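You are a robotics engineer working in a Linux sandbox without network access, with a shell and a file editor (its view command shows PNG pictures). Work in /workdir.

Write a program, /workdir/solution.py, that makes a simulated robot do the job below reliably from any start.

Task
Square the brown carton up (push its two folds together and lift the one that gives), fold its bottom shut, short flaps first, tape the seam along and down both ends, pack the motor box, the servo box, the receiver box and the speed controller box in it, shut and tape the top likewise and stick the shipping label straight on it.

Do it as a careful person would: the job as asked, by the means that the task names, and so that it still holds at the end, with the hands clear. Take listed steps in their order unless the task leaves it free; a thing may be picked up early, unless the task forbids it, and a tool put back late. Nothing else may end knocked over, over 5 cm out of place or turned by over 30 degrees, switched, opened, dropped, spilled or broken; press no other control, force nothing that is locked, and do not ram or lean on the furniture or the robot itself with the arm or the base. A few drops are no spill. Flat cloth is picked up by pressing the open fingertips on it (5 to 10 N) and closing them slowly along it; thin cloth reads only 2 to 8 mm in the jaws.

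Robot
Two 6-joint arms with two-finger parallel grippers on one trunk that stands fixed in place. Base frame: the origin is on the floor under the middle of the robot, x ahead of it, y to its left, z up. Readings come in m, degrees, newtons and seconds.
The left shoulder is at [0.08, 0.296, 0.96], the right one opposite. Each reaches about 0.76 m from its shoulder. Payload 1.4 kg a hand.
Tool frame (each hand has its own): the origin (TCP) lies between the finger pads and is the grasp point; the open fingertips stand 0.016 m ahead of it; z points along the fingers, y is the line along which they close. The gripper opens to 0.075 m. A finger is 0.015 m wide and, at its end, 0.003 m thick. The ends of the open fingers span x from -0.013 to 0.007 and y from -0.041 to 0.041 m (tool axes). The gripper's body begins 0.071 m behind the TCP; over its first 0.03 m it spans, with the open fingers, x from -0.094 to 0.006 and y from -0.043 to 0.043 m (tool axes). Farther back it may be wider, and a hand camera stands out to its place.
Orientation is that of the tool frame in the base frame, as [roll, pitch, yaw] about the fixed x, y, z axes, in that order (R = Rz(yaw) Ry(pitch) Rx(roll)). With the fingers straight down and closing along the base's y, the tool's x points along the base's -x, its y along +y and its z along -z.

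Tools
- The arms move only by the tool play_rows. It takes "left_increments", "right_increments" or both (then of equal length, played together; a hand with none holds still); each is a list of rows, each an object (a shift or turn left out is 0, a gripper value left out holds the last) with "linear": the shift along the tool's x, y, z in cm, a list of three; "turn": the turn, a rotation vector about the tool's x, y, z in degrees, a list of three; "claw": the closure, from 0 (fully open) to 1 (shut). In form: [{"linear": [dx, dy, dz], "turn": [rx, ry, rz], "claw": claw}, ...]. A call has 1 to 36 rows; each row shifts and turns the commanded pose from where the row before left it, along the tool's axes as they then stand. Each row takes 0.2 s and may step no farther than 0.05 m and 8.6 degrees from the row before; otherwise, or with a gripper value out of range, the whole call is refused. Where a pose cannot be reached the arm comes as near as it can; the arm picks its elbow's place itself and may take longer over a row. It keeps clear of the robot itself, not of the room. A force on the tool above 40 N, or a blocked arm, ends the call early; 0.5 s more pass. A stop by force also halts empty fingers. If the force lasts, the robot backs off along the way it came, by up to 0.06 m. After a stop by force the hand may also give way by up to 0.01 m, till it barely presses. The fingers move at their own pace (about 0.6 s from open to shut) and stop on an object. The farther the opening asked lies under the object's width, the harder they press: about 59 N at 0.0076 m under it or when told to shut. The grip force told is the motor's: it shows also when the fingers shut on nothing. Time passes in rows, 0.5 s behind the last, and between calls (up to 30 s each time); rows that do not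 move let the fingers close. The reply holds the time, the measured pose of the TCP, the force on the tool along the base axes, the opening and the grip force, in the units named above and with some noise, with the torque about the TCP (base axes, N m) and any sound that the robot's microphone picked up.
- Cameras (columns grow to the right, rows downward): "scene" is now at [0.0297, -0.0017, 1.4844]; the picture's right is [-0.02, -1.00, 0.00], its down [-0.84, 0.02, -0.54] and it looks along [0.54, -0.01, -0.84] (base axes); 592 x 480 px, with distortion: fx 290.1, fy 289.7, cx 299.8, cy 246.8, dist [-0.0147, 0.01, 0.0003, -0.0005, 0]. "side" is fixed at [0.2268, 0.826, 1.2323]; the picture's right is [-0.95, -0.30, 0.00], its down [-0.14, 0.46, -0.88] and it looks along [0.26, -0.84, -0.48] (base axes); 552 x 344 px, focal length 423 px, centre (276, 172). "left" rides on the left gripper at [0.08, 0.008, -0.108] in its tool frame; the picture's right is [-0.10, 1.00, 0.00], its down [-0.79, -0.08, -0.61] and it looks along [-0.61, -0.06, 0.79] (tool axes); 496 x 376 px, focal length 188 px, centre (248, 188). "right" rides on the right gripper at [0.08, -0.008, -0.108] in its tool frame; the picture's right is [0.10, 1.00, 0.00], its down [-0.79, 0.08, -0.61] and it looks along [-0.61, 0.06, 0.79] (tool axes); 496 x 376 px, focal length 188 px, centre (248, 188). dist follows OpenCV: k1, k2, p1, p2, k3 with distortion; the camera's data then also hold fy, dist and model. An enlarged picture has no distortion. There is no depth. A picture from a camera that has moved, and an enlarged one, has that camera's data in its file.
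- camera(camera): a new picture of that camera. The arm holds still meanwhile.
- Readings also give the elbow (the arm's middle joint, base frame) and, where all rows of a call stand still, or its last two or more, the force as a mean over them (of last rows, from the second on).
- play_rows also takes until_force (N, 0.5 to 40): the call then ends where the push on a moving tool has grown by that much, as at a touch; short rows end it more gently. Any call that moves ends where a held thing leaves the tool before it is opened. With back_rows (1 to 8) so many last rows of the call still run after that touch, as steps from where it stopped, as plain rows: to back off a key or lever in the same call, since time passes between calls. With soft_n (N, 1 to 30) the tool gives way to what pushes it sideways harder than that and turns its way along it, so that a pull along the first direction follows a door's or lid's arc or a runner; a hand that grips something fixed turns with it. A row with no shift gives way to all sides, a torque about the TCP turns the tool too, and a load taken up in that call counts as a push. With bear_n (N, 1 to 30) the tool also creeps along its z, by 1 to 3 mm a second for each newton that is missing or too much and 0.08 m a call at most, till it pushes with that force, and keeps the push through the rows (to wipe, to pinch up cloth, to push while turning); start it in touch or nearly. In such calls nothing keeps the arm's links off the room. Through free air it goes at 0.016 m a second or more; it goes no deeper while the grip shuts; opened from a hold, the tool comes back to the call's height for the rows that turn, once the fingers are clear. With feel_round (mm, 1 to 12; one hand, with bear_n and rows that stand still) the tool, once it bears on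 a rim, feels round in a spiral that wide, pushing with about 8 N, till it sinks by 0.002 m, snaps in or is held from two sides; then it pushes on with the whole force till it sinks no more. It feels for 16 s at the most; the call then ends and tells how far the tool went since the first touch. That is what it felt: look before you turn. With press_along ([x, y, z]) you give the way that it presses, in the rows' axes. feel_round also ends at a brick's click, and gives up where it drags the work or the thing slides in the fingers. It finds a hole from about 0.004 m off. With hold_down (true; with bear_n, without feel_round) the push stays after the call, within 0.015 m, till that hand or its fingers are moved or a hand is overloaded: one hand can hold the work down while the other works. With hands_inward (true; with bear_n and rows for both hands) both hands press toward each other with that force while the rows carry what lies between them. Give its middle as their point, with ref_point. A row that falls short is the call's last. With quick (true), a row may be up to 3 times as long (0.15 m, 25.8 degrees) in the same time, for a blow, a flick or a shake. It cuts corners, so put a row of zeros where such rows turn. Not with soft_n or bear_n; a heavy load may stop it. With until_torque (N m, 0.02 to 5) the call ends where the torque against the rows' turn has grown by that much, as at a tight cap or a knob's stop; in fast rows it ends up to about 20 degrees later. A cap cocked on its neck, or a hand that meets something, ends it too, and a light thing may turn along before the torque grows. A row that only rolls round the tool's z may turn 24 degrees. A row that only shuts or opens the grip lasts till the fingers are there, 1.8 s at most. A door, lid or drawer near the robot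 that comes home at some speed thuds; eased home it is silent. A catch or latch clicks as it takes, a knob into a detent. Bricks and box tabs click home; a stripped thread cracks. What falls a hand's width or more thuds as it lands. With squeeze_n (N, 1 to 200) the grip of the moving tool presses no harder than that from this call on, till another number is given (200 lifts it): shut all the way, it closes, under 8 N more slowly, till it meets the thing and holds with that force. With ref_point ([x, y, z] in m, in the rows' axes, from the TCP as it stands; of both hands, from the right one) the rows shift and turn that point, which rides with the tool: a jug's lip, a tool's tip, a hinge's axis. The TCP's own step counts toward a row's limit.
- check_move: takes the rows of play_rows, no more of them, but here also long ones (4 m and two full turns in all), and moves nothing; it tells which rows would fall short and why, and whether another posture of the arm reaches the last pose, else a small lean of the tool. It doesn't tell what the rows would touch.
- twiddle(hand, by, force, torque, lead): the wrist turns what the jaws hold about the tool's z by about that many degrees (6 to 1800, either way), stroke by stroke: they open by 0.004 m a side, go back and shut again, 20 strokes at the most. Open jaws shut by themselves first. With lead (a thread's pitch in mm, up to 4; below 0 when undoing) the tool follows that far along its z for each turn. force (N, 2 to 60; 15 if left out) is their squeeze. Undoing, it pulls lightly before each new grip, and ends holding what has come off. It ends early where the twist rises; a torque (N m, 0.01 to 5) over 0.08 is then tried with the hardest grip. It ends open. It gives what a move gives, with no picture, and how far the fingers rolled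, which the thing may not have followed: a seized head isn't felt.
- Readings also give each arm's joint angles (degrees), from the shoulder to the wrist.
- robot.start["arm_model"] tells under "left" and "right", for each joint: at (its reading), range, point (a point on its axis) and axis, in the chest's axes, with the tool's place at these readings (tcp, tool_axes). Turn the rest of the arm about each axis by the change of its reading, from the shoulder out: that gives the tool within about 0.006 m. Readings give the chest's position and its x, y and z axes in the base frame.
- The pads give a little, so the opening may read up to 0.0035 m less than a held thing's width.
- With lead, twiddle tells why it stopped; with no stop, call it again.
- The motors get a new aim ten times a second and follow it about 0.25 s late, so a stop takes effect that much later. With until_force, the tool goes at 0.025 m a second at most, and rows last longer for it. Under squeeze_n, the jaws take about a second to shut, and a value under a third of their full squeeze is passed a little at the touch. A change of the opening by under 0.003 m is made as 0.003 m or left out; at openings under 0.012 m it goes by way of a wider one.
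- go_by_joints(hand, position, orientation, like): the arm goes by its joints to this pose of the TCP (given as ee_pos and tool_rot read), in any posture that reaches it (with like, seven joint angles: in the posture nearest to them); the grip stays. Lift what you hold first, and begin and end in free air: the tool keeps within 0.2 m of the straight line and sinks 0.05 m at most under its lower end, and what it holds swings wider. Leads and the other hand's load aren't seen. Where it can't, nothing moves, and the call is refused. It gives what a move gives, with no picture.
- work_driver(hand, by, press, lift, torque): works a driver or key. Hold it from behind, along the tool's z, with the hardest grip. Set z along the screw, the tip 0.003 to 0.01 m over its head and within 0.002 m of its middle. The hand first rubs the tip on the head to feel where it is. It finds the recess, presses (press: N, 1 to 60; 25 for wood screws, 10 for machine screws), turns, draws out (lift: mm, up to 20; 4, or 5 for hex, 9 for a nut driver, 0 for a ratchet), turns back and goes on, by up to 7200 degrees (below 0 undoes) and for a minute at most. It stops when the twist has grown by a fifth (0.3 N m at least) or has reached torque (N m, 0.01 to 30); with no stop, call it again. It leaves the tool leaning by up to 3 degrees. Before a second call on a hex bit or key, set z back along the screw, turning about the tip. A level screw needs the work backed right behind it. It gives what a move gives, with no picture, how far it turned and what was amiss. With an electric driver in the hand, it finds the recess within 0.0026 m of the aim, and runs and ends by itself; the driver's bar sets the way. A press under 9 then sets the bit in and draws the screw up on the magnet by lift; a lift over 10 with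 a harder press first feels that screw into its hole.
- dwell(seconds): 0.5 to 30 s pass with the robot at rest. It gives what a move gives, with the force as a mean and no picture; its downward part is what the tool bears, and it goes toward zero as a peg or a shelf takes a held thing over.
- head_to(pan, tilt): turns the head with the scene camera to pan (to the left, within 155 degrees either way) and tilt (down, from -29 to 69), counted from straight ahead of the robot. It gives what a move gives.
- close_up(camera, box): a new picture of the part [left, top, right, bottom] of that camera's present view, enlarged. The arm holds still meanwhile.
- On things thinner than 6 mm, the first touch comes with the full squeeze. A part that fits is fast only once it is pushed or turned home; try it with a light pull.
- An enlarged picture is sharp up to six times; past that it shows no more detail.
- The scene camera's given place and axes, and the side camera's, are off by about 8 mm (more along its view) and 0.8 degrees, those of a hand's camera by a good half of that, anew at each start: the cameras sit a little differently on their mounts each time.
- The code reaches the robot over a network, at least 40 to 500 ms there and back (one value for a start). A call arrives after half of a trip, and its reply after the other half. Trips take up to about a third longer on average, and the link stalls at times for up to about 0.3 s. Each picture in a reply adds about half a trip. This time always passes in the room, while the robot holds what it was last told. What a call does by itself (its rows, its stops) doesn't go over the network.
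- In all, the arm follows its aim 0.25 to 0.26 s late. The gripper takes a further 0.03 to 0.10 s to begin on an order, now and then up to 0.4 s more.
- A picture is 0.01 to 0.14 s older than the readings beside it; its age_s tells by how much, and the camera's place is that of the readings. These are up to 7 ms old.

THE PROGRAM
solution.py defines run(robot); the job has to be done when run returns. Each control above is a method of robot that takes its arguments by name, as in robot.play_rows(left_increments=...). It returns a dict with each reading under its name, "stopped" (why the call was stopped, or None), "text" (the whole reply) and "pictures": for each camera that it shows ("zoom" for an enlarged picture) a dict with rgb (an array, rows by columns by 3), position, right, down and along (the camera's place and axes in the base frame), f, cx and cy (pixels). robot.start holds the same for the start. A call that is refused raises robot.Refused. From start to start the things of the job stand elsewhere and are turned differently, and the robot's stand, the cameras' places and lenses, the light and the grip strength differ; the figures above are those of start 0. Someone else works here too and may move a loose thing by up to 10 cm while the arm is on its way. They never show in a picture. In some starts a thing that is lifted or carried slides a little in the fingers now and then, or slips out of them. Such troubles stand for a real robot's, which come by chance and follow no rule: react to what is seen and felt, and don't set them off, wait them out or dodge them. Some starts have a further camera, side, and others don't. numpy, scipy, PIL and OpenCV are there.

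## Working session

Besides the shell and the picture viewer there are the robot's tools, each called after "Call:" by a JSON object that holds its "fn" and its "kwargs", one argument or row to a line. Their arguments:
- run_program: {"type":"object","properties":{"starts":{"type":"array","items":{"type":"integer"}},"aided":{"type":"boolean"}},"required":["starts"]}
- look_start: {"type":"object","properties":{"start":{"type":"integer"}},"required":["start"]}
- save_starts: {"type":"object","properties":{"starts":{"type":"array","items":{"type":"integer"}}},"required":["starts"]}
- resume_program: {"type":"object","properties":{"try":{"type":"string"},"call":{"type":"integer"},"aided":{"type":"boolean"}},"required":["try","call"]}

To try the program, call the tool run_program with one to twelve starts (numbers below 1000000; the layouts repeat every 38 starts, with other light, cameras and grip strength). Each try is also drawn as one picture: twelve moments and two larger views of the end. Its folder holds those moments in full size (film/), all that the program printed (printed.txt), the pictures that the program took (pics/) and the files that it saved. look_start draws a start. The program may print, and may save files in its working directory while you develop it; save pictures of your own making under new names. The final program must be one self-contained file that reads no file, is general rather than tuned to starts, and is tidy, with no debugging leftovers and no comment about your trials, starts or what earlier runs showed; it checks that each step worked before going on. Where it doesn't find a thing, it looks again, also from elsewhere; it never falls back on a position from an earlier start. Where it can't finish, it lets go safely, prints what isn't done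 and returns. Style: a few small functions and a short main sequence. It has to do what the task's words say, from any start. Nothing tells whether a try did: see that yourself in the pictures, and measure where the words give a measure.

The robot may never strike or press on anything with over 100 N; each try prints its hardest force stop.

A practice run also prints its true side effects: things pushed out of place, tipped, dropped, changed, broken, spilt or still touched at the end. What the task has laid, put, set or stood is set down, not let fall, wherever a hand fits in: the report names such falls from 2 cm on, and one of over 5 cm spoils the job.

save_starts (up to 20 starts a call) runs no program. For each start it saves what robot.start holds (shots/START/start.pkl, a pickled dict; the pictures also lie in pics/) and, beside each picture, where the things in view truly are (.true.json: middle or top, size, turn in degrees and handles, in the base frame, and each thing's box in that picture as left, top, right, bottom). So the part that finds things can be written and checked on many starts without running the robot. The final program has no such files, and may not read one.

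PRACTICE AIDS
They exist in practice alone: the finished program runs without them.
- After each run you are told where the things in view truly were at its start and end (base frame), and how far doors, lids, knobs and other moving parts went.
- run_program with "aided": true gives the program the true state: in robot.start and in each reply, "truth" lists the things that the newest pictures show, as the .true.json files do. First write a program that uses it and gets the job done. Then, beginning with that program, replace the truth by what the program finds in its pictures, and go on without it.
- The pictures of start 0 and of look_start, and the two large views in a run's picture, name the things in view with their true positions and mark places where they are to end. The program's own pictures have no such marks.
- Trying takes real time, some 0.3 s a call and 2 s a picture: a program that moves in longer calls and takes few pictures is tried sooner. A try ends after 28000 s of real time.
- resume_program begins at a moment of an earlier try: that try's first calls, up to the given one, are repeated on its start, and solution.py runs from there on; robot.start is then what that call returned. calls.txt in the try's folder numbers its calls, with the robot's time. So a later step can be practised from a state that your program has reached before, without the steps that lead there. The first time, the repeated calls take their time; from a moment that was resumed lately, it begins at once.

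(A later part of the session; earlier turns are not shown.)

```bash
cd /workdir; cat src/body.py src/see.py
```

```text
LEVEL = np.eye(3)
TABLE_BLOCK = vec(0.6, 0.1, 0.36), LEVEL, vec(0.5, 0.8, 0.36)
FIXED = [(vec(0.04, 0, 0.5), LEVEL, vec(0.123, 0.44, 0.358)), (vec(-0.06, 0, 1.2), LEVEL, vec(0.04, 0.04, 0.4)),
         (vec(0.045, 0.3, 0.9), LEVEL, vec(0.062, 0.062, 0.052)), (vec(0.045, -0.3, 0.9), LEVEL, vec(0.062, 0.062, 0.052)),
         (vec(1.1, 0, 1.0), LEVEL, vec(0.2, 1.0, 0.5))]


def side_bench(front, right):
    """Blocks for the higher bench beyond the table's right edge and for what stands on it."""
    return [(vec(front + back + 0.4, right - aside - 0.4, (top + 0.87) / 2), LEVEL, vec(0.4, 0.4, (top - 0.87) / 2))
            for back, aside, top in ((0.175, 0.012, 0.93), (0.26, 0.02, 1.1), (0.16, 0.17, 1.5))]


UNKNOWN = [(vec(0.6, 0.1, 0.38), LEVEL, vec(0.45, 0.8, 0.385)), (vec(0.6, 0.5, 0.4), LEVEL, vec(0.28, 0.3, 0.4)),
           (vec(0.8, 0.05, 0.85), LEVEL, vec(0.18, 0.4, 0.13)), *side_bench(0.2, -0.38)]


def arm_balls(hand, q, gap=0.0, load=()):
    """The arm in one or many postures as balls (x, y, z, radius), fingers first, with what it holds last."""
    tool = [(-0.003, y * (gap / 2 + 0.002), 0.010, 0.006) for y in (-1, 1)]
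    tool += [(x, y * (gap / 2 + 0.003), z, 0.010) for y in (-1, 1)
             for x, z in ((-0.005, -0.008), (-0.004, -0.03), (-0.024, -0.03), (-0.004, -0.055), (-0.03, -0.055), (-0.052, -0.055))]
    tool += [(x, y, -0.086, 0.017) for x in (-0.011, -0.044, -0.077) for y in (-0.028, 0, 0.028)]
    tool += [(-0.044, 0, z, 0.033) for z in (-0.115, -0.14, -0.166)]
    tool += [(0.02, 0, -0.125, 0.008), (0.05, 0, -0.122, 0.008), (0.088, 0, -0.118, 0.02)]
    wrist = [(0, 0, 0.062, 0.038), (-0.04, 0, 0.045, 0.035), (-0.074, 0, 0, 0.045)]
    fore = [(-t, 0, 0, 0.04) for t in (0.05, 0.1, 0.15, 0.2)]
    upper = [(0, 0, 0, 0.05), (0, 0, -0.08, 0.045)]
    frames = links(hand, np.atleast_2d(q))
    balls = []
    for k, local in ((3, tool), (2, wrist), (1, fore), (0, upper), (3, load)):
        (p, R), local = frames[k], np.reshape(local, (-1, 4))
        middles = p[:, None] + local[:, :3] @ R.transpose(0, 2, 1)
        balls.append(np.concatenate([middles, np.broadcast_to(local[:, 3:], middles.shape[:2] + (1,))], axis=2))
    return np.concatenate(balls, axis=1)


def clearance(balls, blocks, others=None):
    """For each posture, the least distance from its balls to any block (middle, axes, half sizes) or other ball."""
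    least = np.ones(balls.shape[:-1])
    for middle, axes, half in blocks:
        out = np.abs((balls[..., :3] - middle) @ axes) - half
        least = np.minimum(least, np.linalg.norm(np.maximum(out, 0), axis=-1) + np.minimum(out.max(axis=-1), 0))
    if others is not None:
        apart = cdist(balls[..., :3].reshape(-1, 3), others[:, :3]) - others[:, 3]
        least = np.minimum(least, apart.min(axis=1).reshape(least.shape))
    return (least - balls[..., 3]).min(axis=-1)


def stride(a, b, step=2.0):
    return np.linspace(a, b, int(np.abs(b - a).max() / step) + 2)


def find_route(start, goal, room, keep=0.025):
    """Postures from start to goal, joined by straight lines in the joints, along which room(postures) stays clear."""
    ends = np.array([start, goal])
    tight = np.minimum(room(ends) - 0.002, keep)

    def free(a, b):
        way = stride(a, b)
        need = np.min([t + 0.0008 * np.abs(way - end).max(axis=1) for t, end in zip(tight, ends)], axis=0)
        return (room(way) >= np.minimum(need, keep)).all()
    if free(start, goal):
        return [start, goal]
    dice = np.random.default_rng(0)
    trees = [[start]], [[goal]]
    for turn in range(1500):
        grown, other = trees[turn % 2], trees[1 - turn % 2]
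        aim = np.clip(start + (goal - start) * dice.uniform() + dice.normal(0, 15 + turn / 25, 6), JOINT_LOW + 8, JOINT_HIGH - 8)
        way = min(grown, key=lambda w: np.linalg.norm(w[-1] - aim))
        aim = way[-1] + (aim - way[-1]) * min(1, 30 / np.linalg.norm(aim - way[-1]))
        if not free(way[-1], aim):
            continue
        grown.append(way + [aim])
        back = min(other, key=lambda w: np.linalg.norm(w[-1] - aim))
        if free(aim, back[-1]):
            way = (way + [aim] + back[::-1])[::1 - 2 * (turn % 2)]
            short, k = [start], 0
            while k < len(way) - 1:
                k = next(j for j in range(len(way) - 1, k, -1) if j == k + 1 or free(way[k], way[j]))
                short.append(way[k])
            return short
    raise Trouble("no free way for the arm")


def project(pic, points):
    d = np.atleast_2d(points) - pic["position"]
    return np.stack([d @ pic["right"], d @ pic["down"]], axis=-1) * pic["f"] / np.maximum(d @ pic["along"], 1e-3)[..., None] + (pic["cx"], pic["cy"])


def cast(pic, pixels, height, normal=Z):
    """Where the rays through pixels meet a plane."""
    uv = (np.atleast_2d(pixels) - (pic["cx"], pic["cy"])) / pic["f"]
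    rays = pic["along"] + uv[:, :1] * pic["right"] + uv[:, 1:] * pic["down"]
    return pic["position"] + rays * ((height - pic["position"] @ normal) / (rays @ normal))[:, None]


def pixel_size(pic, place):
    return (place - pic["position"]) @ pic["along"] / pic["f"]


def frame_round(pic, place, half):
    """The part of a picture (left, top, right, bottom) that shows this much to each side of a place."""
    size, middle = vec(*pic["rgb"].shape[1::-1]), project(pic, place)[0]
    reach = half / pixel_size(pic, place) * vec(1, 0.85)
    return np.r_[np.clip(middle - reach, 0, size - 16), np.clip(middle + reach, 16, size)].astype(int)


def cropped(pic, place, half):
    left, top, right, bottom = frame_round(pic, place, half)
    return dict(pic, cx=pic["cx"] - left, cy=pic["cy"] - top, **{key: pic[key][top:bottom, left:right] for key in ("rgb", "shown")})


def colours(rgb):
    """Hue in degrees, saturation and brightness."""
    return np.moveaxis(cv2.cvtColor(cv2.GaussianBlur(rgb.astype(np.float32) / 255, (0, 0), 0.7), cv2.COLOR_RGB2HSV), -1, 0)


def cleaned(mask, close, cut):
    mask = cv2.morphologyEx(mask.astype(np.uint8), cv2.MORPH_CLOSE, cv2.getStructuringElement(cv2.MORPH_ELLIPSE, (int(close) | 1,) * 2))
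    return cv2.morphologyEx(mask, cv2.MORPH_OPEN, cv2.getStructuringElement(cv2.MORPH_ELLIPSE, (int(cut) | 1,) * 2))


def outlines(mask, least):
    """Convex outlines of a mask's patches of at least so many pixels, the largest first."""
    found = sorted(cv2.findContours(mask, cv2.RETR_EXTERNAL, cv2.CHAIN_APPROX_SIMPLE)[0], key=cv2.contourArea, reverse=True)
    return [cv2.convexHull(c)[:, 0] + 0.5 for c in found[:5] if cv2.contourArea(c) > least]


def whole(pic, outline):
    """Whether a patch stays clear of the picture's borders."""
    return outline.min() > 2 and (outline.max(axis=0) < vec(*pic["shown"].shape[::-1]) - 2).all()


def coloured(pic, hue, spread, fullness, brightness=0.1):
    h, s, v = colours(pic["rgb"])
    return cleaned(cleaned((np.abs(wrap(h - hue)) < spread) & (s > fullness) & (v > brightness), 1, 3), 5, 3)


def box_outlines(pic, name, least):
    masks = itertools.accumulate([coloured(pic, *colour) for colour in BOXES[name][1:]], np.maximum)
    return list({outline.tobytes(): outline for mask in masks for outline in outlines(mask, least)}.values())


def covered(pic, corners):
    """The mask of what the hull of these corners covers."""
    return cv2.fillConvexPoly(np.zeros_like(pic["shown"]), cv2.convexHull(np.int32(16 * (corners - 0.5))), 1, cv2.LINE_8, 4) * pic["shown"]


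def overlap(pic, panels, outline):
    """How well a convex thing's panels and a patch's outline cover each other, from 0 to 1."""
    corners = np.concatenate([panels[:, 0] + i * panels[:, 1] + j * panels[:, 2] for i in (-1, 1) for j in (-1, 1)])
    thing, patch = covered(pic, project(pic, corners)), covered(pic, outline)
    return (thing & patch).sum() / max((thing | patch).sum(), 1)


class Edges:
    """A picture's edges by direction, to which things made of flat panels (middle and two half sides) are fitted."""

    def __init__(self, pic, place):
        self.pic, mm = pic, 0.001 / pixel_size(pic, place)

        def blurred(image, width):
            return cv2.GaussianBlur(image, (0, 0), max(width * mm, 0.6))
        logs = np.log(blurred(pic["rgb"].astype(np.float32), 0.9) + 15) @ np.float32([(0, 0, 1.5), (1, -2, -1.5), (0, 2, 0)])
        down, right = np.gradient((logs - blurred(logs, 4)) * np.float32(mm), axis=(0, 1))
        a, b = (down * down - right * right).sum(axis=2), (2 * down * right).sum(axis=2)
        scale = cv2.dilate(np.hypot(a, b), np.ones((int(5 * mm) | 1,) * 2)) + FAINT ** 2
        lines = [np.float32(np.maximum(a * cosd(2 * t) - b * sind(2 * t), 0) / scale) for t in range(0, 180, 15)]
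        shown = cv2.erode(pic["shown"], np.ones((3, 3)))
        self.maps = [np.array([(np.hypot(1, width) * (blurred(m, width) - blurred(m, 9)) - UNSEEN) * shown for m in lines], np.float32) for width in (3.2, 1.7, 0.8)]

    def samples(self, panels, step=0.01):
        """Points on the panels' visible edges, and the piece of edge that each stands for."""
        middles, u, v = np.moveaxis(panels, 1, 0)
        starts, sides = np.concatenate([middles - u - v, middles - u + v] + [middles - u - v, middles + u - v]), 2 * np.concatenate([u, u, v, v])
        counts = np.ceil(np.linalg.norm(sides, axis=1) / step - 1e-6).astype(int)
        pieces = np.repeat(sides / counts[:, None], counts, axis=0)
        points = np.repeat(starts, counts, axis=0) + pieces * np.concatenate([np.arange(n) + 0.5 for n in counts])[:, None]
        normals, rays = np.cross(u, v), self.pic["position"] - points
        rays /= np.linalg.norm(rays, axis=1)[:, None]
        depth = ((middles * normals).sum(axis=1) - points @ normals.T) / (rays @ normals.T + 1e-12)
        inside = [np.abs(points @ w.T + depth * (rays @ w.T) - (middles * w).sum(axis=1)) < (w * w).sum(axis=1) for w in (u, v)]
        seen = ~((depth > 0.0015) & inside[0] & inside[1]).any(axis=1)
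        return points[seen], pieces[seen]

    def strokes(self, points, pieces, level):
        """The direction class and the length in the picture of each piece, shared among pieces that cover each other."""
        uv, size = project(self.pic, points), pixel_size(self.pic, points.mean(axis=0))
        run = (project(self.pic, points + pieces) - uv) @ (1, 1j) + 1e-6
        pairs = cKDTree(uv).query_pairs(np.abs(run).max(), output_type="ndarray")
        i, j = np.vstack([pairs, pairs[:, ::-1]]).T
        apart = (uv[i] - uv[j]) @ (1, 1j) * np.abs(run[j]) / run[j]
        cover = np.exp(-(apart.imag * size / (0.005, 0.0035, 0.003)[level]) ** 2) * np.maximum(1 - np.abs(apart.real / run[j]), 0) * np.cos(np.angle(run[i] / run[j])) ** 16
        return np.rint(np.angle(run, deg=True) / 15).astype(int) % 12, np.abs(run) * size / (1 + np.bincount(i, cover, len(run)))

    def support(self, points, pieces, level, shifts):
        """The length of edge that the picture bears out, less what it does not, for each shift."""
        way, lengths = self.strokes(points, pieces, level)
        u, v = np.moveaxis(project(self.pic, points + shifts[:, None]).astype(int), -1, 0)
        maps = self.maps[level]
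        inside = (u >= 0) & (u < maps.shape[2]) & (v >= 0) & (v < maps.shape[1])
        return (maps[way, v * inside, u * inside] * inside) @ lengths

    def slide(self, shape, x, reach, step, yaws, level):
        """Poses near x (place, yaw, further values) with their support, the best first."""
        line = np.arange(-int(reach / step), int(reach / step) + 1) * step
        shifts = np.stack(np.meshgrid(line, line, 0), axis=-1).reshape(-1, 3)
        found = []
        for yaw in yaws:
            turned = np.r_[x[:2], x[2] + yaw, x[3:]]
            scores = self.support(*self.samples(shape(turned), (0.02, 0.01, 0.006)[level]), level, shifts)
            found.append((scores.max(), np.r_[x[:2] + shifts[scores.argmax(), :2], turned[2:]]))
        return sorted(found, key=lambda f: -f[0])

    def fit(self, shape, starts, reach, turn, free=()):
        """The values that fit shape(x) best, their support and its share of the edges. free: index and trial values."""
        grain = np.degrees(0.014 / np.linalg.norm(np.ptp(self.samples(shape(starts[0]))[0], axis=0)))
        found = []
        for _, x in [best for x in starts for best in self.slide(shape, x, reach, 0.005, np.arange(-turn, turn + grain, grain), 0)[:3 - (len(starts) > 1)]]:
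            for level, step in ((1, 0.0025), (1, 0.0015), (2, 0.0007)):
                for index, values in free:
                    trials = [np.r_[x[:index], value, x[index + 1:]] for value in values if step > 0.002 or abs(value - x[index]) < 13]
                    x = max((self.slide(shape, trial, 3.1 * step, step, [0], level)[0] for trial in trials), key=lambda f: f[0])[1]
                score, x = self.slide(shape, x, 3.1 * step, step, np.linspace(-1, 1, 7) * grain * step / 0.0025, level)[0]
            found.append((score, x))
        score, x = max(found, key=lambda f: f[0])
        return x, score, score / self.strokes(*self.samples(shape(x)), 2)[1].sum()


def faces(middle, axes, half):
    """A block's six panels."""
    sides = (axes * half).T
    return np.array([(middle + k * sides[i], sides[i - 1], sides[i - 2]) for i in range(3) for k in (-1, 1)])


def spot_table(pic):
    """The table's front, right and left edges, and the block that the leaning instruction card takes up."""
    xs, ys = np.arange(0.14, 0.95, 0.004), np.arange(-0.7, 0.85, 0.004)
    uv = project(pic, np.stack(np.meshgrid(xs, ys, TABLE, indexing="ij"), axis=-1)[:, :, 0]).astype(np.float32) - 0.5
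    h, s, v = colours(cv2.remap(pic["rgb"], uv, None, cv2.INTER_LINEAR))
    wood = (np.abs(h - 38) < 18) & (s > 0.22)
    light = np.median(v[wood & (v > 0.3)])
    wood = cleaned(wood & (v > 0.55 * light), 3, 9)
    front = np.median(xs[wood[:, np.abs(ys - 0.1) < 0.4].argmax(axis=0)])
    rows = wood[(xs > front + 0.02) & (xs < front + 0.25)]
    right, left = np.percentile(ys[rows.argmax(axis=1)], 40), np.percentile(ys[::-1][rows[:, ::-1].argmax(axis=1)], 60)
    paper = cleaned((s < 0.2) & (v > 0.75 * light) & (xs > front + 0.3)[:, None] & (ys > right), 3, 5)
    for outline in outlines(paper, 1500)[:1]:
        hull = np.column_stack([xs[0] + 0.004 * outline[:, 1], ys[0] + 0.004 * outline[:, 0], 0 * outline[:, 0]])
        hull = hull[np.argsort(hull[:, 1])]
        yaw = min(np.arange(-25, 26.0), key=lambda t: -(hull - hull.mean(axis=0)).dot(rot(Z, t)[:, 0]).min())
        axes = rot(Z, yaw)
        local = hull @ axes
        foot = local[local[:, 0] < local[:, 0].min() + 0.03]
        middle = axes @ vec(foot[:, 0].min() + 0.075, (foot[:, 1].min() + foot[:, 1].max()) / 2, TABLE + 0.12)
        return (front, right, left), (middle, axes @ rot(Y, 31), vec(0.012, np.ptp(foot[:, 1]) / 2 + 0.01, 0.15))


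def spot_box(pic, name):
    """A box as a block, its x axis along the longer level side, whichever face it lies on."""
    half, (_, s, v) = BOXES[name][0], colours(pic["rgb"])
    found = [(0.06, None)]
    for outline in box_outlines(pic, name, 60):
        patch = covered(pic, outline) > 0
        printed = (patch & (s < 0.35) & (v > 0.45)).sum() > 0.02 * patch.sum()
        middle = cast(pic, (outline.min(axis=0) + outline.max(axis=0)) / 2, TABLE + half[2])[0]
        if not (printed and whole(pic, outline) and 0.0012 < cv2.contourArea(np.float32(outline)) * pixel_size(pic, middle) ** 2 < 0.011):
            continue
        edges = Edges(cropped(pic, middle, 0.09), middle)
        for order, doubt in (((0, 1, 2), 1), ((0, 2, 1), 0.7), ((1, 2, 0), 0.7)):
            sizes = vec(*half)[list(order)]

            def block(x):
                return vec(x[0], x[1], TABLE + sizes[2]), rot(Z, x[2]), sizes
            x, _, share = edges.fit(lambda x: faces(*block(x)), [vec(*middle[:2], 0)], 0.016, 90)
            found.append((doubt * share * overlap(pic, faces(*block(x)), outline), block(x)))
    return max(found, key=lambda f: f[0])[1]


def refit_box(pic, name, block):
    """A box's block, set right by a close picture along its length, if the box still lies about there."""
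    middle, axes, half = block

    def moved(x):
        return vec(*x[:2], middle[2]), rot(Z, x[2]), half
    x = Edges(cropped(pic, middle, 0.09), middle).fit(lambda x: faces(*moved(x)), [vec(*middle[:2], heading(axes[:, 0]))], 0.016, 10)[0]
    along = (x[:2] - middle[:2]) @ axes[:2, 0]
    if abs(along) < 0.025 and any(overlap(pic, faces(*moved(x)), outline) > 0.6 for outline in box_outlines(pic, name, 60)):
        # a slanting view tells little of the distance
        x[:2] -= along * axes[:2, 0] * np.linalg.norm(unit(middle - pic["position"])[:2])
        return moved(x)


def spot_slide(pic, name, block):
    """How far along its length a held box lies from a block, if it lies that way at all."""
    (middle, axes, half), pic = block, dict(pic, shown=np.ones_like(pic["shown"]))
    fits = [(overlap(pic, faces(middle + by * axes[:, 0], axes, half), outline), by)
            for outline in box_outlines(pic, name, 200) for by in np.arange(-0.06, 0.061, 0.002)]
    return max(fits + [(0.5, None)], key=lambda f: f[0])[1]


def spot_label(pic, height=FEEDER_TOP):
    """The label's middle and its axes, x along its length and away from the robot."""
    _, s, v = colours(pic["rgb"])
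    paper = (s < 0.2) & (v > 0.6 * np.percentile(v * (s < 0.2), 99.7))
    mm = 0.001 / np.clip(pixel_size(pic, cast(pic, vec(*v.shape[::-1]) / 2, height)[0]), 0.0002, 0.003)

    def sheet(x):
        return np.array([(vec(x[0], x[1], height), *(rot(Z, x[2]) * LABEL).T[:2])])
    for outline in outlines(cleaned(paper, 7 * mm, 14 * mm), 3000 * mm * mm):
        rim = cast(pic, outline, height)
        if whole(pic, outline) and 0.006 < cv2.contourArea(np.float32(rim[:, :2])) < 0.011:
            middle = (rim.min(axis=0) + rim.max(axis=0)) / 2
            x = Edges(cropped(pic, middle, 0.11), middle).fit(sheet, [vec(*middle[:2], 0)], 0.016, 90)[0]
            place, axes = sheet(x)[0, 0], rot(Z, wrap(x[2], 180))
            beside = covered(pic, project(pic, place + CUBE * (0.035, 0.05, 0) @ axes.T)) > covered(pic, project(pic, place + CUBE * (0.06, 0.043, 0) @ axes.T))
            if overlap(pic, sheet(x), outline) > 0.75 and paper[beside].sum() < 0.15 * beside.sum():
                return place, axes


def spot_gun(pic):
    """The roller's place and the axes of the tape gun as it lies on its side, from its red hub and handle."""
    red = coloured(pic, 0, 13, 0.4)
    for outline in outlines(red, 100):
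        rim = np.float32(cast(pic, outline, TABLE + 0.058)[:, :2] * 1000)
        hub, radius = cv2.minEnclosingCircle(rim)
        hub = vec(hub[0] / 1000, hub[1] / 1000, TABLE + 0.029)
        spokes = cast(pic, np.argwhere(red)[:, ::-1] + 0.5, hub[2]) - hub
        handle = spokes[np.abs(np.linalg.norm(spokes, axis=1) - 0.15) < 0.022]
        if abs(radius - 35) < 4 and cv2.contourArea(rim) > 2.7 * radius ** 2 and len(handle) * pixel_size(pic, hub) ** 2 > 0.0005:
            axes = rot(Z, heading(-np.median(handle, axis=0)) - 10.8)
            return hub - axes @ HUB_PLACE, axes


def spot_handle(pic, gun):
    """The tape gun's pose from the outline of its red handle in a close picture, if that lies about where it is expected."""
    offset, half = GUN_BLOCKS[1]
    middle = gun[0] + gun[1] @ offset

    def moved(x):
        return middle + vec(x[0], x[1], 0) / 400, gun[1] @ rot(Z, x[2])

    def misfit(x, patch):
        place, axes = moved(x)
        bar = cv2.convexHull(np.float32(project(pic, place + (CUBE * half) @ axes.T)))
        common = cv2.intersectConvexConvex(bar, patch)[0]
        return -common / (cv2.contourArea(bar) + cv2.contourArea(patch) - common)
    for outline in outlines(coloured(pic, 0, 9, 0.4), 300):
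        fits = [minimize(misfit, start, (np.float32(outline),), "Nelder-Mead", options={"initial_simplex": start + 2 * np.eye(4, 3)})
                for start in 5.0 * CUBE[::2] * (1, 1, 0)]
        best = min(fits, key=lambda fit: fit.fun)
        if best.fun < -0.75 and np.abs(best.x).max() < 14:
            place, axes = moved(best.x)
            return place - axes @ offset, axes


def spot_fingertips(pic, pose, gap, reach):
    """The pixels of the two fingertips, dark against the table, within this many millimetres of where the pose has them."""
    rgb = cv2.GaussianBlur(pic["rgb"], (0, 0), 0.8).astype(np.float32)
    dark = np.clip((200 - 3 * rgb.max(axis=2) + 2 * rgb.min(axis=2)) / 80, 0, 1)
    mm = 0.001 / pixel_size(pic, pose[0])
    r, n, slack = int(20 * mm), int(reach * mm), int(2.5 * mm)
    tips, scores = [], []
    for side in (-1, 1):
        uv = project(pic, pose[0] + ((FINGER + gap / 2 * Y) * (1, side, 1)) @ pose[1].T)
        tip = uv[:4].mean(axis=0)
        shape = cv2.fillConvexPoly(np.zeros((2 * r + 1,) * 2, np.uint8), cv2.convexHull(np.int32(16 * (uv - tip + r))), 255, cv2.LINE_AA, 4)
        near = np.exp(-(np.hypot(*np.mgrid[-r:r + 1, -r:r + 1]) / 0.7 / np.linalg.norm(uv[4:].mean(axis=0) - tip)) ** 4)
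        rim = np.float32((shape - cv2.GaussianBlur(np.float32(shape), (0, 0), 1.5 * mm)) * near)
        rim /= np.where(rim > 0, rim[rim > 0].sum(), -rim[rim < 0].sum())
        scores.append(cv2.matchTemplate(cv2.getRectSubPix(dark, (2 * (r + n) + 1,) * 2, tuple(tip - 0.5)), rim, cv2.TM_CCORR))
        tips.append(tip)
    grid = np.stack(np.meshgrid(*[np.arange(-n, n + 1)] * 2), axis=-1)
    both = grid.reshape(-1, 2)[sum(cv2.dilate(score, np.ones((2 * slack + 1,) * 2)) for score in scores).argmax()]
    scores = [score * (np.abs(grid - both).max(axis=-1) <= slack) for score in scores]
    if min(score.max() for score in scores) > 0.45:
        return np.array([tip + np.average(grid, (0, 1), np.maximum(score - 0.93 * score.max(), 0)) for tip, score in zip(tips, scores)])
```

```bash
cd /workdir; cat src/carton.py src/rig.py src/look.py
```

```text
def carton_axes(yaw, roll):
    """Columns: along the seam, toward the bottom end, and across. Roll 0 lies with the bottom end to the seam's left."""
    return rot(Z, yaw) @ rot(X, roll)


def carton_panels(x, roll):
    """The four walls, the four bottom flaps and the four top flaps, long ones first, for place, yaw, shear and flap angles."""
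    s, u, w = carton_axes(x[2], roll).T
    d = sind(x[3]) * w - cosd(x[3]) * s
    middle = vec(x[0], x[1], TABLE + {90: 0.1265, 270: 0.0525}.get(roll, 0.0035 + 0.075 * sind(x[3])))
    sides = [(k * 0.075 * d, s, 0.105, k * w, 0.0505) for k in (-1, 1)] + [(k * 0.105 * s, d, 0.075, k * np.cross(u, d), 0.047) for k in (-1, 1)]
    walls = [(middle + m + 0.00175 * out, half * t, high * u) for m, t, half, out, high in sides]
    flaps = []
    for (end, (m, t, half, out, high)), angle in zip(itertools.product((1, -1), sides), x[4:]):
        leaf = 0.0378 * (end * u * cosd(angle) - out * sind(angle))
        flaps.append((middle + m + 0.00175 * out + end * high * u + leaf, (half - 0.003) * t, leaf))
    return np.array(walls + flaps)


def spot_shear(pic, x):
    """The shear of the lying carton whose upper wall is at x, from the dark, dashed cut edges of its near short flaps."""
    grey = np.log(cv2.GaussianBlur(np.float32(pic["rgb"].mean(axis=2)), (0, 0), 0.6) + 15)
    s, drop = rot(Z, x[2]) @ X, sind(x[3]) * Z
    rim = vec(*x[:2], TABLE + 0.0035) + 0.15 * drop - 0.1226 * np.cross(s, Z)
    aside = np.array([end + play + step for step in (-0.004, 0, 0.004) for end in (-0.1068, 0.1068) for play in (-0.002, 0, 0.002)])

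    def score(shear):
        points = rim + np.outer(np.linspace(0.04, 0.145, 106), cosd(shear) * s - drop) + aside[:, None, None] * s
        left, on, right = np.split(cv2.remap(grey, np.float32(project(pic, points) - 0.5), None, cv2.INTER_LINEAR), 3)
        return np.abs(on[:, 4:] - on[:, :-4]).mean() + ((left + right) / 2 - on).mean()
    return max(np.arange(36.0, 116), key=score)


def between(a, b, t):
    return a[0] + (b[0] - a[0]) * t, a[1] @ Rotation.from_rotvec(t * turn_of(a[1].T @ b[1]), degrees=True).as_matrix()


def jacobian(hand, q, point):
    """How a point of the tool (in tool axes) shifts for each joint's turn, in metres a radian."""
    def place(q):
        p, R = pose_at(hand, q)
        return p + R @ point
    return np.column_stack([place(q + 0.01 * d) - place(q) for d in np.eye(6)]) / np.radians(0.01)


def nudged(hand, pose, by):
    """A pose after the joints have turned by so many degrees."""
    q = joints_for(hand, *pose)
    p, R = pose_at(hand, q + by)
    return pose[0] + p - pose_at(hand, q)[0], R


def loaded(hand, pose, force, point=TIP):
    """The aim that leaves the soft arm at this pose while it pushes with this force."""
    if not np.any(force):
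        return pose
    return nudged(hand, pose, np.degrees(jacobian(hand, joints_for(hand, *pose), point).T @ force / STIFFNESS))


def at(place, R, point=TIP):
    """The tool pose that brings a point of the tool to a place."""
    return place - R @ point, R


def up(pose, by):
    return pose[0] + by * Z, pose[1]


def drawn_back(pose, by):
    return pose[0] - by * pose[1][:, 2], pose[1]


def sag(hand, q):
    """How far the links give under their own weight, as degrees in each joint."""
    (elbow, _), (knuckle, _), (wrist, _), (p, R) = links(hand, q + np.vstack([np.zeros(6), 0.01 * np.eye(6)]))
    energy = (5.9 * (p + R @ vec(-0.035, 0, -0.1)) + 4.4 * wrist + 9.8 * knuckle + 11.8 * elbow)[:, 2]
    return FLEX * (energy[1:] - energy[0]) / np.radians(0.01)


def true_pose(hand, q, error):
    """Where the tool is for a posture (with its sag), given the joints' zero errors and the arm's shift in millimetres."""
    p, R = pose_at(hand, q + error[:6])
    return p + error[6:] / 1000, R


def remounted(pic, error, read=(np.zeros(3), LEVEL), true=(np.zeros(3), LEVEL)):
    """A picture whose camera is corrected for the error of its mount (degrees, millimetres) and of the hand that bears it."""
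    turn = true[1] @ Rotation.from_rotvec(error[:3], degrees=True).as_matrix() @ read[1].T
    position = true[0] + true[1] @ (read[1].T @ (vec(*pic["position"]) - read[0]) + error[3:] / 1000)
    return dict(pic, position=position, **{key: turn @ pic[key] for key in ("right", "down", "along")})


class Rig:
    """The robot, with its poses and pictures corrected by the calibration, and what it knows of the things round it."""

    def __init__(self, robot):
        self.robot, self.reply, self.view = robot, robot.start, None
        self.error = {hand: np.zeros(9) for hand in HANDS}
        self.mount = {camera: np.zeros(6) for camera in HANDS + ("scene",)}
        self.sent = {hand: self.read(hand) for hand in HANDS}
        self.seen, self.things, self.load = {}, {"table": [TABLE_BLOCK]}, {hand: () for hand in HANDS}
        self.edges = self.carton = self.roll = self.station = self.seam = self.home = self.rest = None
        self.taken, self.heard, self.ready = {}, "", False
        self.weight = {hand: (0.0, TIP) for hand in HANDS}

    def read(self, hand):
        return vec(*self.reply[hand + "_ee_pos"]), Rotation.from_euler("xyz", self.reply[hand + "_tool_rot"], degrees=True).as_matrix()

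    def posture(self, hand, pose):
        q = joints_for(hand, *pose)
        return q + sag(hand, q)

    def joints(self, hand, pose):
        """The joint readings (and the sag) that go with a true pose."""
        return joints_for(hand, pose[0] - self.error[hand][6:] / 1000, pose[1]) - self.error[hand][:6]

    def pose(self, hand):
        return true_pose(hand, self.posture(hand, self.read(hand)), self.error[hand])

    def aim(self, hand):
        pose = true_pose(hand, self.posture(hand, self.sent[hand]), self.error[hand])
        return loaded(hand, pose, -self.weight[hand][0] * Z, self.weight[hand][1])

    def order(self, hand, pose):
        q = self.joints(hand, loaded(hand, pose, self.weight[hand][0] * Z, self.weight[hand][1]))
        if margin(q) < -5:
            raise Trouble("the %s hand cannot reach %s" % (hand, pose[0].round(2)))
        return pose_at(hand, q - sag(hand, q))

    def tip(self, hand):
        p, R = self.pose(hand)
        return p + R @ TIP

    def force(self, hand):
        return vec(*self.reply[hand + "_contact_force"])

    def gap(self, hand):
        return self.reply[hand + "_finger_gap"]

    def move(self, ways, step=0.035, turn=7.0, claw=None, **options):
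        """Leads one or both hands through way points, in step with each other. Tells whether it ran to the end."""
        count = max(len(way) for way in ways.values())
        ways = {hand: [self.sent[hand]] + [self.order(hand, way[min(k, len(way) - 1)]) for k in range(count)] for hand, way in ways.items()}
        poses = {hand: [] for hand in ways}
        for k in range(count):
            rows = int(np.ceil(max([1.0] + [max(np.linalg.norm(w[k + 1][0] - w[k][0]) / step,
                                                np.linalg.norm(turn_of(w[k][1].T @ w[k + 1][1])) / turn) for w in ways.values()])))
            for hand, w in ways.items():
                poses[hand] += [between(w[k], w[k + 1], (i + 1) / rows) for i in range(rows)]
        for first in range(0, len(poses[hand]), 36):
            call, before = {}, dict(self.sent)
            for hand in ways:
                call[hand + "_increments"] = rows = []
                for p, R in poses[hand][first:first + 36]:
                    p0, R0 = self.sent[hand]
                    rows.append({"linear": (100 * R0.T @ (p - p0)).tolist(), "turn": turn_of(R0.T @ R).tolist()})
                    if claw is not None:
                        rows[-1]["claw"] = float(claw)
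                    self.sent[hand] = p, R
            try:
                self.reply = self.robot.play_rows(**call, **options)
            except self.robot.Refused as refusal:
                self.sent = before
                raise Trouble("a move was refused (%s)" % refusal)
            self.heard += "".join(self.reply["text"].partition("heard:")[2].splitlines()[:1])
            if self.reply["stopped"] or "out of reach" in self.reply["text"]:
                self.sent.update({hand: self.read(hand) for hand in (HANDS if self.reply["stopped"] else ways)})
                return False
        return True

    def settle(self, goals):
        """Makes up for what the joints' friction has left of the way to a pose in free air."""
        return self.move({hand: [nudged(hand, self.aim(hand), self.joints(hand, goal) - self.joints(hand, self.pose(hand)))] for hand, goal in goals.items()})

    def grip(self, hand, opening, **options):
        return self.move({hand: [self.aim(hand)]}, claw=1 - opening / OPEN, **options)

    def balls(self, hand, q=None, gap=None):
        q = self.joints(hand, self.pose(hand)) if q is None else q
        balls = arm_balls(hand, q + self.error[hand][:6], self.gap(hand) if gap is None else gap, self.load[hand])
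        return balls + np.r_[self.error[hand][6:] / 1000, 0]

    def room(self, hand, gap=None, but=()):
        """A function that tells how much room the arm has in given postures, with all else as it stands now."""
        other = self.balls(OTHER[hand])[0] + (0, 0, 0, 0.012)
        blocks = FIXED + [block for name, parts in self.things.items() if name not in but for block in parts]
        return lambda q: clearance(self.balls(hand, q, gap), blocks, None if OTHER[hand] in but else other)

    def ease(self, hand, poses, gap=None, but=()):
        """The least room or reach that the arm has left in these poses."""
        postures = np.array([self.joints(hand, pose) for pose in poses])
        spare = leeway(postures)
        return spare if spare < 0 else min(spare, self.room(hand, gap, but)(postures).min())

    def route(self, hand, goal, gap=None):
        self.order(hand, goal)
        way = find_route(self.joints(hand, self.aim(hand)), self.joints(hand, goal), self.room(hand, max(self.gap(hand), gap or 0)))
        return [true_pose(hand, q, self.error[hand]) for a, b in zip(way, way[1:]) for q in stride(a, b, 6.0)[1:]]

    def travel(self, hand, goal, then=(), opening=None):
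        """Takes a hand through free air to a pose, and straight on through further ones."""
        claw = None if opening is None else 1 - opening / OPEN
        way = self.route(hand, goal, opening) + list(then)
        if not self.move({hand: way}, step=0.045, turn=8.0, claw=claw):
            raise Trouble("the %s arm was stopped on its way" % hand)
        if np.linalg.norm(self.pose(hand)[0] - way[-1][0]) > 0.007 and not self.weight[hand][0]:
            self.sent[hand] = self.order(hand, self.pose(hand))
            self.move({hand: way[-1:]})

    def picture(self, camera, place=None, half=None):
        """A new picture, enlarged round a place if one is given, with a mask of what the arms leave to be seen."""
        if place is None:
            pic = self.robot.camera(camera=camera)["pictures"][camera]
        else:
            box = frame_round(self.view if camera == "scene" else self.picture(camera), place, half)
            pic = self.robot.close_up(camera=camera, box=box.tolist())["pictures"]["zoom"]
        pic = remounted(pic, self.mount[camera], *([] if camera == "scene" else [self.read(camera), self.pose(camera)]))
        pic["shown"] = np.ones(pic["rgb"].shape[:2], np.uint8)
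        for ball in np.concatenate([self.balls(hand)[0] for hand in HANDS]):
            if pixel_size(pic, ball[:3]) * pic["f"] > 0.04 + ball[3]:
                cv2.circle(pic["shown"], np.int32(project(pic, ball[:3])[0]).tolist(), int((ball[3] + 0.003) / pixel_size(pic, ball[:3])), 0, -1)
        return pic


def panel_block(panel):
    middle, u, v = panel
    return middle, np.column_stack([unit(u), unit(v), unit(np.cross(u, v))]), vec(np.linalg.norm(u), np.linalg.norm(v), 0.002)


def note(rig, name, found):
    """Remembers where a thing is, and the blocks that the arms must keep out of."""
    rig.seen[name] = found
    if name == "tape gun":
        rig.things[name] = [(found[0] + found[1] @ middle, found[1], half) for middle, half in GUN_BLOCKS]
    elif name == "label":
        rig.things["feeder"] = [(found[0] + found[1] @ vec(0.015, 0, -0.037), found[1], vec(0.073, 0.06, 0.039))]
    else:
        rig.things[name] = [found]
    return found


def park(rig, hands=HANDS):
    for hand in hands:
        if np.abs(joints_for(hand, *rig.pose(hand)) - AWAY).max() > 8:
            rig.travel(hand, pose_at(hand, AWAY))


def table_views(rig):
    park(rig)
    return [rig.picture("scene", vec(x, y, TABLE), 0.36) for x, y in ((0.43, -0.22), (0.47, 0.1), (0.47, 0.45))]


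def other_views(rig):
    """Pictures of the whole table, from the head and then from each hand."""
    yield from table_views(rig)
    for x, y in itertools.product((0.3, 0.68), (-0.3, -0.05, 0.2, 0.5)):
        yield rig.picture("scene", vec(x, y, TABLE), 0.26)
    for hand, y in itertools.product(HANDS, (0.35, 0.1)):
        rig.travel(hand, (vec(0.3, y * SIDE[hand], 1.02), rot(Y, -20) @ DOWN))
        pic = rig.picture(hand)
        park(rig)
        yield pic


def find(rig, name, pictures=None):
    """Looks for the gun, the label or a box: in the pictures given or where it was last, and then elsewhere."""
    spot = {"tape gun": spot_gun, "label": spot_label}.get(name, lambda pic: spot_box(pic, name))
    if pictures is None:
        pictures = [rig.picture("scene", rig.things.get(name, [rig.seen[name]])[0][0], 0.24 if name == "tape gun" else 0.16)]
    for pic in itertools.chain(pictures, other_views(rig)):
        found = spot(pic)
        if found is not None:
            return note(rig, name, found)
    raise Trouble("the %s is not to be seen" % name)


def note_carton(rig, x, roll):
    rig.carton, rig.roll = x, roll
    rig.things["carton"] = [panel_block(panel) for panel in carton_panels(x, roll)]


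def carton_edges(rig, reach):
    place = vec(*rig.carton[:2], TABLE + 0.05)
    return Edges(rig.picture("scene", place, 0.26 + reach / 2), place)


def fit_carton(rig, edges, reach, turn, free=(), rolls=None):
    """How well the carton's edges are borne out, with its values and roll, for the best fit near those expected."""
    def moved(x, way):
        # a lying carton is fitted by its upper wall, which is best seen, so that this stays in place as the shear is tried
        return np.r_[x[:2] + way * (roll == 0) * 0.075 * cosd(x[3]) * vec(cosd(x[2]), sind(x[2])), x[2:]]

    def shape(x):
        return carton_panels(moved(x, 1), roll)
    starts, fits = [rig.carton.copy() for _ in range(4 if free else 1)], []
    for (index, values), k in itertools.product(free, (1, 2, 3)):
        starts[k][index] = values[(len(values) - 1) * (k - 1) * 2 // 5]
    for roll in rolls or [rig.roll]:
        x, score, share = edges.fit(shape, [moved(x, -1) for x in starts], reach, turn, free)
        if free and roll == 0 and x[3] > 40:
            x = edges.fit(shape, [np.r_[x[:3], spot_shear(edges.pic, x), x[4:]]], 0.01, 2)[0]
        fits.append((score, share, moved(x, 1), roll))
    return max(fits, key=lambda f: f[0])[1:]


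def find_carton(rig, free=(), rolls=None):
    """Looks at the carton with the arms out of the way. free: index and trial values of its shear or flaps."""
    park(rig)
    if rig.carton[3] > 60 and all(index != 3 for index, _ in free):
        free = [(3, np.arange(86, 95, 2) if rig.carton[4:6].min() > 85 else np.arange(56, 111, 2)), *free]
    fits = []
    for reach, turn, enough in ((0.04, 15, 0.09), (0.15, 50, 0.065), (0.25, 90, 0.05)):
        fits.append(fit_carton(rig, carton_edges(rig, reach), reach, turn, free, rolls))
        share, x, roll = max(fits, key=lambda f: f[0])
        if share > enough and (reach > 0.04 or np.linalg.norm(x[:2] - rig.carton[:2]) < 0.03):
            note_carton(rig, x, roll)
            return x
    raise Trouble("the carton does not stand as it should")


def follow_carton(rig, reach):
    """Looks at the carton past the arms, and tells how far it has shifted."""
    before, edges = rig.carton, carton_edges(rig, reach)
    near, far = fit_carton(rig, edges, 0.01, 4), fit_carton(rig, edges, reach, 10)
    share, x, roll = far if far[0] > max(1.5 * near[0], 0.03) else near
    if share > 0.025:
        note_carton(rig, x, roll)
    return np.linalg.norm(rig.carton[:2] - before[:2])


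def survey(rig):
    pictures = table_views(rig)
    table = next(filter(None, (spot_table(rig.picture("scene", vec(0.5, 0.1, TABLE), half)) for half in (0.8, 0.7, 0.9))), None)
    if table is None:
        raise Trouble("the table and its instruction card are not to be seen")
    rig.edges, card = table
    for name in ("tape gun", "label", *BOXES):
        find(rig, name, pictures)
    middle = vec(0.47, 0.1, TABLE)
    note_carton(rig, Edges(pictures[1], middle).fit(lambda x: carton_panels(x, 0), [np.r_[middle[:2], 90, 2, np.zeros(8)]], 0.17, 180)[0], 0)
    rig.things["card"], rig.things["bench"] = [card], side_bench(*rig.edges[:2])
    rig.things.pop("unknown", None)


def fingertip_misfit(pic, pose, gap, pixels):
    """In millimetres."""
    tips = pose[0] + ((FINGER[:4].mean(axis=0) + gap / 2 * Y) * [(1, -1, 1), (1, 1, 1)]) @ pose[1].T
    return ((project(pic, tips) - pixels) * 1000 * pixel_size(pic, pose[0])).ravel()


def show_fingers(rig, hand):
    """Shows the open fingers to the head camera in many postures, and sets the hand's own camera by them."""
    sightings = []
    for posture in SHOWN:
        rig.travel(hand, pose_at(hand, vec(*posture)), opening=OPEN)
        pose, gap = rig.pose(hand), rig.gap(hand)
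        pic = rig.picture("scene", pose[0], 0.11)
        pixels = spot_fingertips(pic, pose, gap, 36)
        if pixels is not None:
            sightings.append((hand, rig.posture(hand, rig.read(hand)), pic, gap, pixels))
        if not rig.mount[hand].any():
            own = rig.picture(hand, pose[0] + pose[1] @ TIP, 0.065)
            pixels = spot_fingertips(own, pose, gap, 14)
            if pixels is not None:
                rig.mount[hand] = least_squares(lambda e: np.r_[fingertip_misfit(remounted(own, e, pose, pose), pose, gap, pixels) / 0.3,
                                                                e / CAMERA_DOUBT * 2], np.zeros(6)).x
    park(rig, [hand])
    if len(sightings) < 7:
        raise Trouble("the %s fingers are not to be seen" % hand)
    return sightings


def adjust(rig, sightings, touches):
    """Fits the head camera's place and the arms' errors to the fingertips seen and the table felt."""
    def misfit(x):
        error = dict(zip(HANDS, x[6:].reshape(2, 9)))
        seen = [fingertip_misfit(remounted(pic, x[:6]), true_pose(hand, q, error[hand]), *rest) for hand, q, pic, *rest in sightings]
        felt = [1000 * (lowest(true_pose(hand, q, error[hand])) - height) for hand, q, height in touches]
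        usual = [1000 * (true_pose(hand, q + sag(hand, q), error[hand])[0] - pose_at(hand, q)[0]) - USUAL_SHIFT for hand in HANDS for q in [USUAL]]
        return np.r_[np.ravel(seen) / 0.6, np.ravel(felt) / 0.6, np.ravel(usual) / 2.5, x / np.r_[CAMERA_DOUBT, ARM_DOUBT, ARM_DOUBT]]
    x = least_squares(misfit, np.zeros(24), method="lm").x
    x = least_squares(misfit, x, loss="soft_l1", f_scale=2, max_nfev=8).x
    rig.mount["scene"], rig.error = x[:6], dict(zip(HANDS, x[6:].reshape(2, 9)))


def lowest(pose):
    """The height of the lowest corner of the shut fingertips."""
    return pose[0][2] + (np.vstack([FINGER[:4], FINGER[:4] * (1, -1, 1)]) @ pose[1][2]).min()


def table_spots(rig, wish, edge=0.04):
    """Places on the table, the nearest to a wish first."""
    front, right, left = rig.edges
    spots = np.array(list(itertools.product(np.arange(front + edge, 0.66, 0.015), np.arange(right + edge, left - edge, 0.015), [TABLE])))
    return spots[np.argsort(np.linalg.norm(spots[:, :2] - wish[:2], axis=1))]


def feel_down(rig, hand, pose, first):
    """Lowers the hand in small steps from so far over a pose till it bears on something. Tells how far the arm has given."""
    rig.move({hand: [up(pose, first)]})
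    idle = rig.force(hand)[2]
    for height in np.arange(first - 0.0025, -0.026, -0.0025):
        if rig.reply["stopped"]:
            break
        rig.move({hand: [up(pose, height)]})
        if rig.force(hand)[2] > idle + 8:
            return 0.0012 * (rig.force(hand)[2] - idle) * np.sum((pose[0][:2] - (0.06, 0.3 * SIDE[hand])) ** 2)
    raise Trouble("the table is not to be felt")


def touch_table(rig, hand, wish):
    """Sets the shut fingertips lightly on a free spot of the table. Tells the posture and the height that it stands for."""
    for spot in table_spots(rig, wish):
        pose = at(spot, rot(Z, heading(spot - vec(0.06, 0.3 * SIDE[hand], 0))) @ rot(Y, -120 * max(wish[0] - 0.4, 0)) @ DOWN)
        if rig.ease(hand, [pose, up(pose, 0.05)], 0, ["table"]) > 0.03:
            rig.travel(hand, up(pose, 0.05), opening=0)
            give = feel_down(rig, hand, pose, 0.018)
            touch = hand, rig.posture(hand, rig.read(hand)), TABLE - give
            rig.move({hand: [up(pose, 0.05)]})
            return [touch]
    return []


def calibrate(rig):
    rig.reply = rig.robot.head_to(pan=10, tilt=55)
    rig.things["unknown"] = UNKNOWN
    park(rig)
    rig.view = rig.picture("scene")
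    sightings = [sighting for hand in HANDS for sighting in show_fingers(rig, hand)]
    adjust(rig, sightings, [])
    survey(rig)
    touches = []
    for hand in HANDS:
        touches += touch_table(rig, hand, vec(0.3, 0.33 * SIDE[hand])) + touch_table(rig, hand, vec(0.58, 0.15 * SIDE[hand]))
        park(rig, [hand])
    adjust(rig, sightings, touches)
    survey(rig)
    rig.ready = True
```

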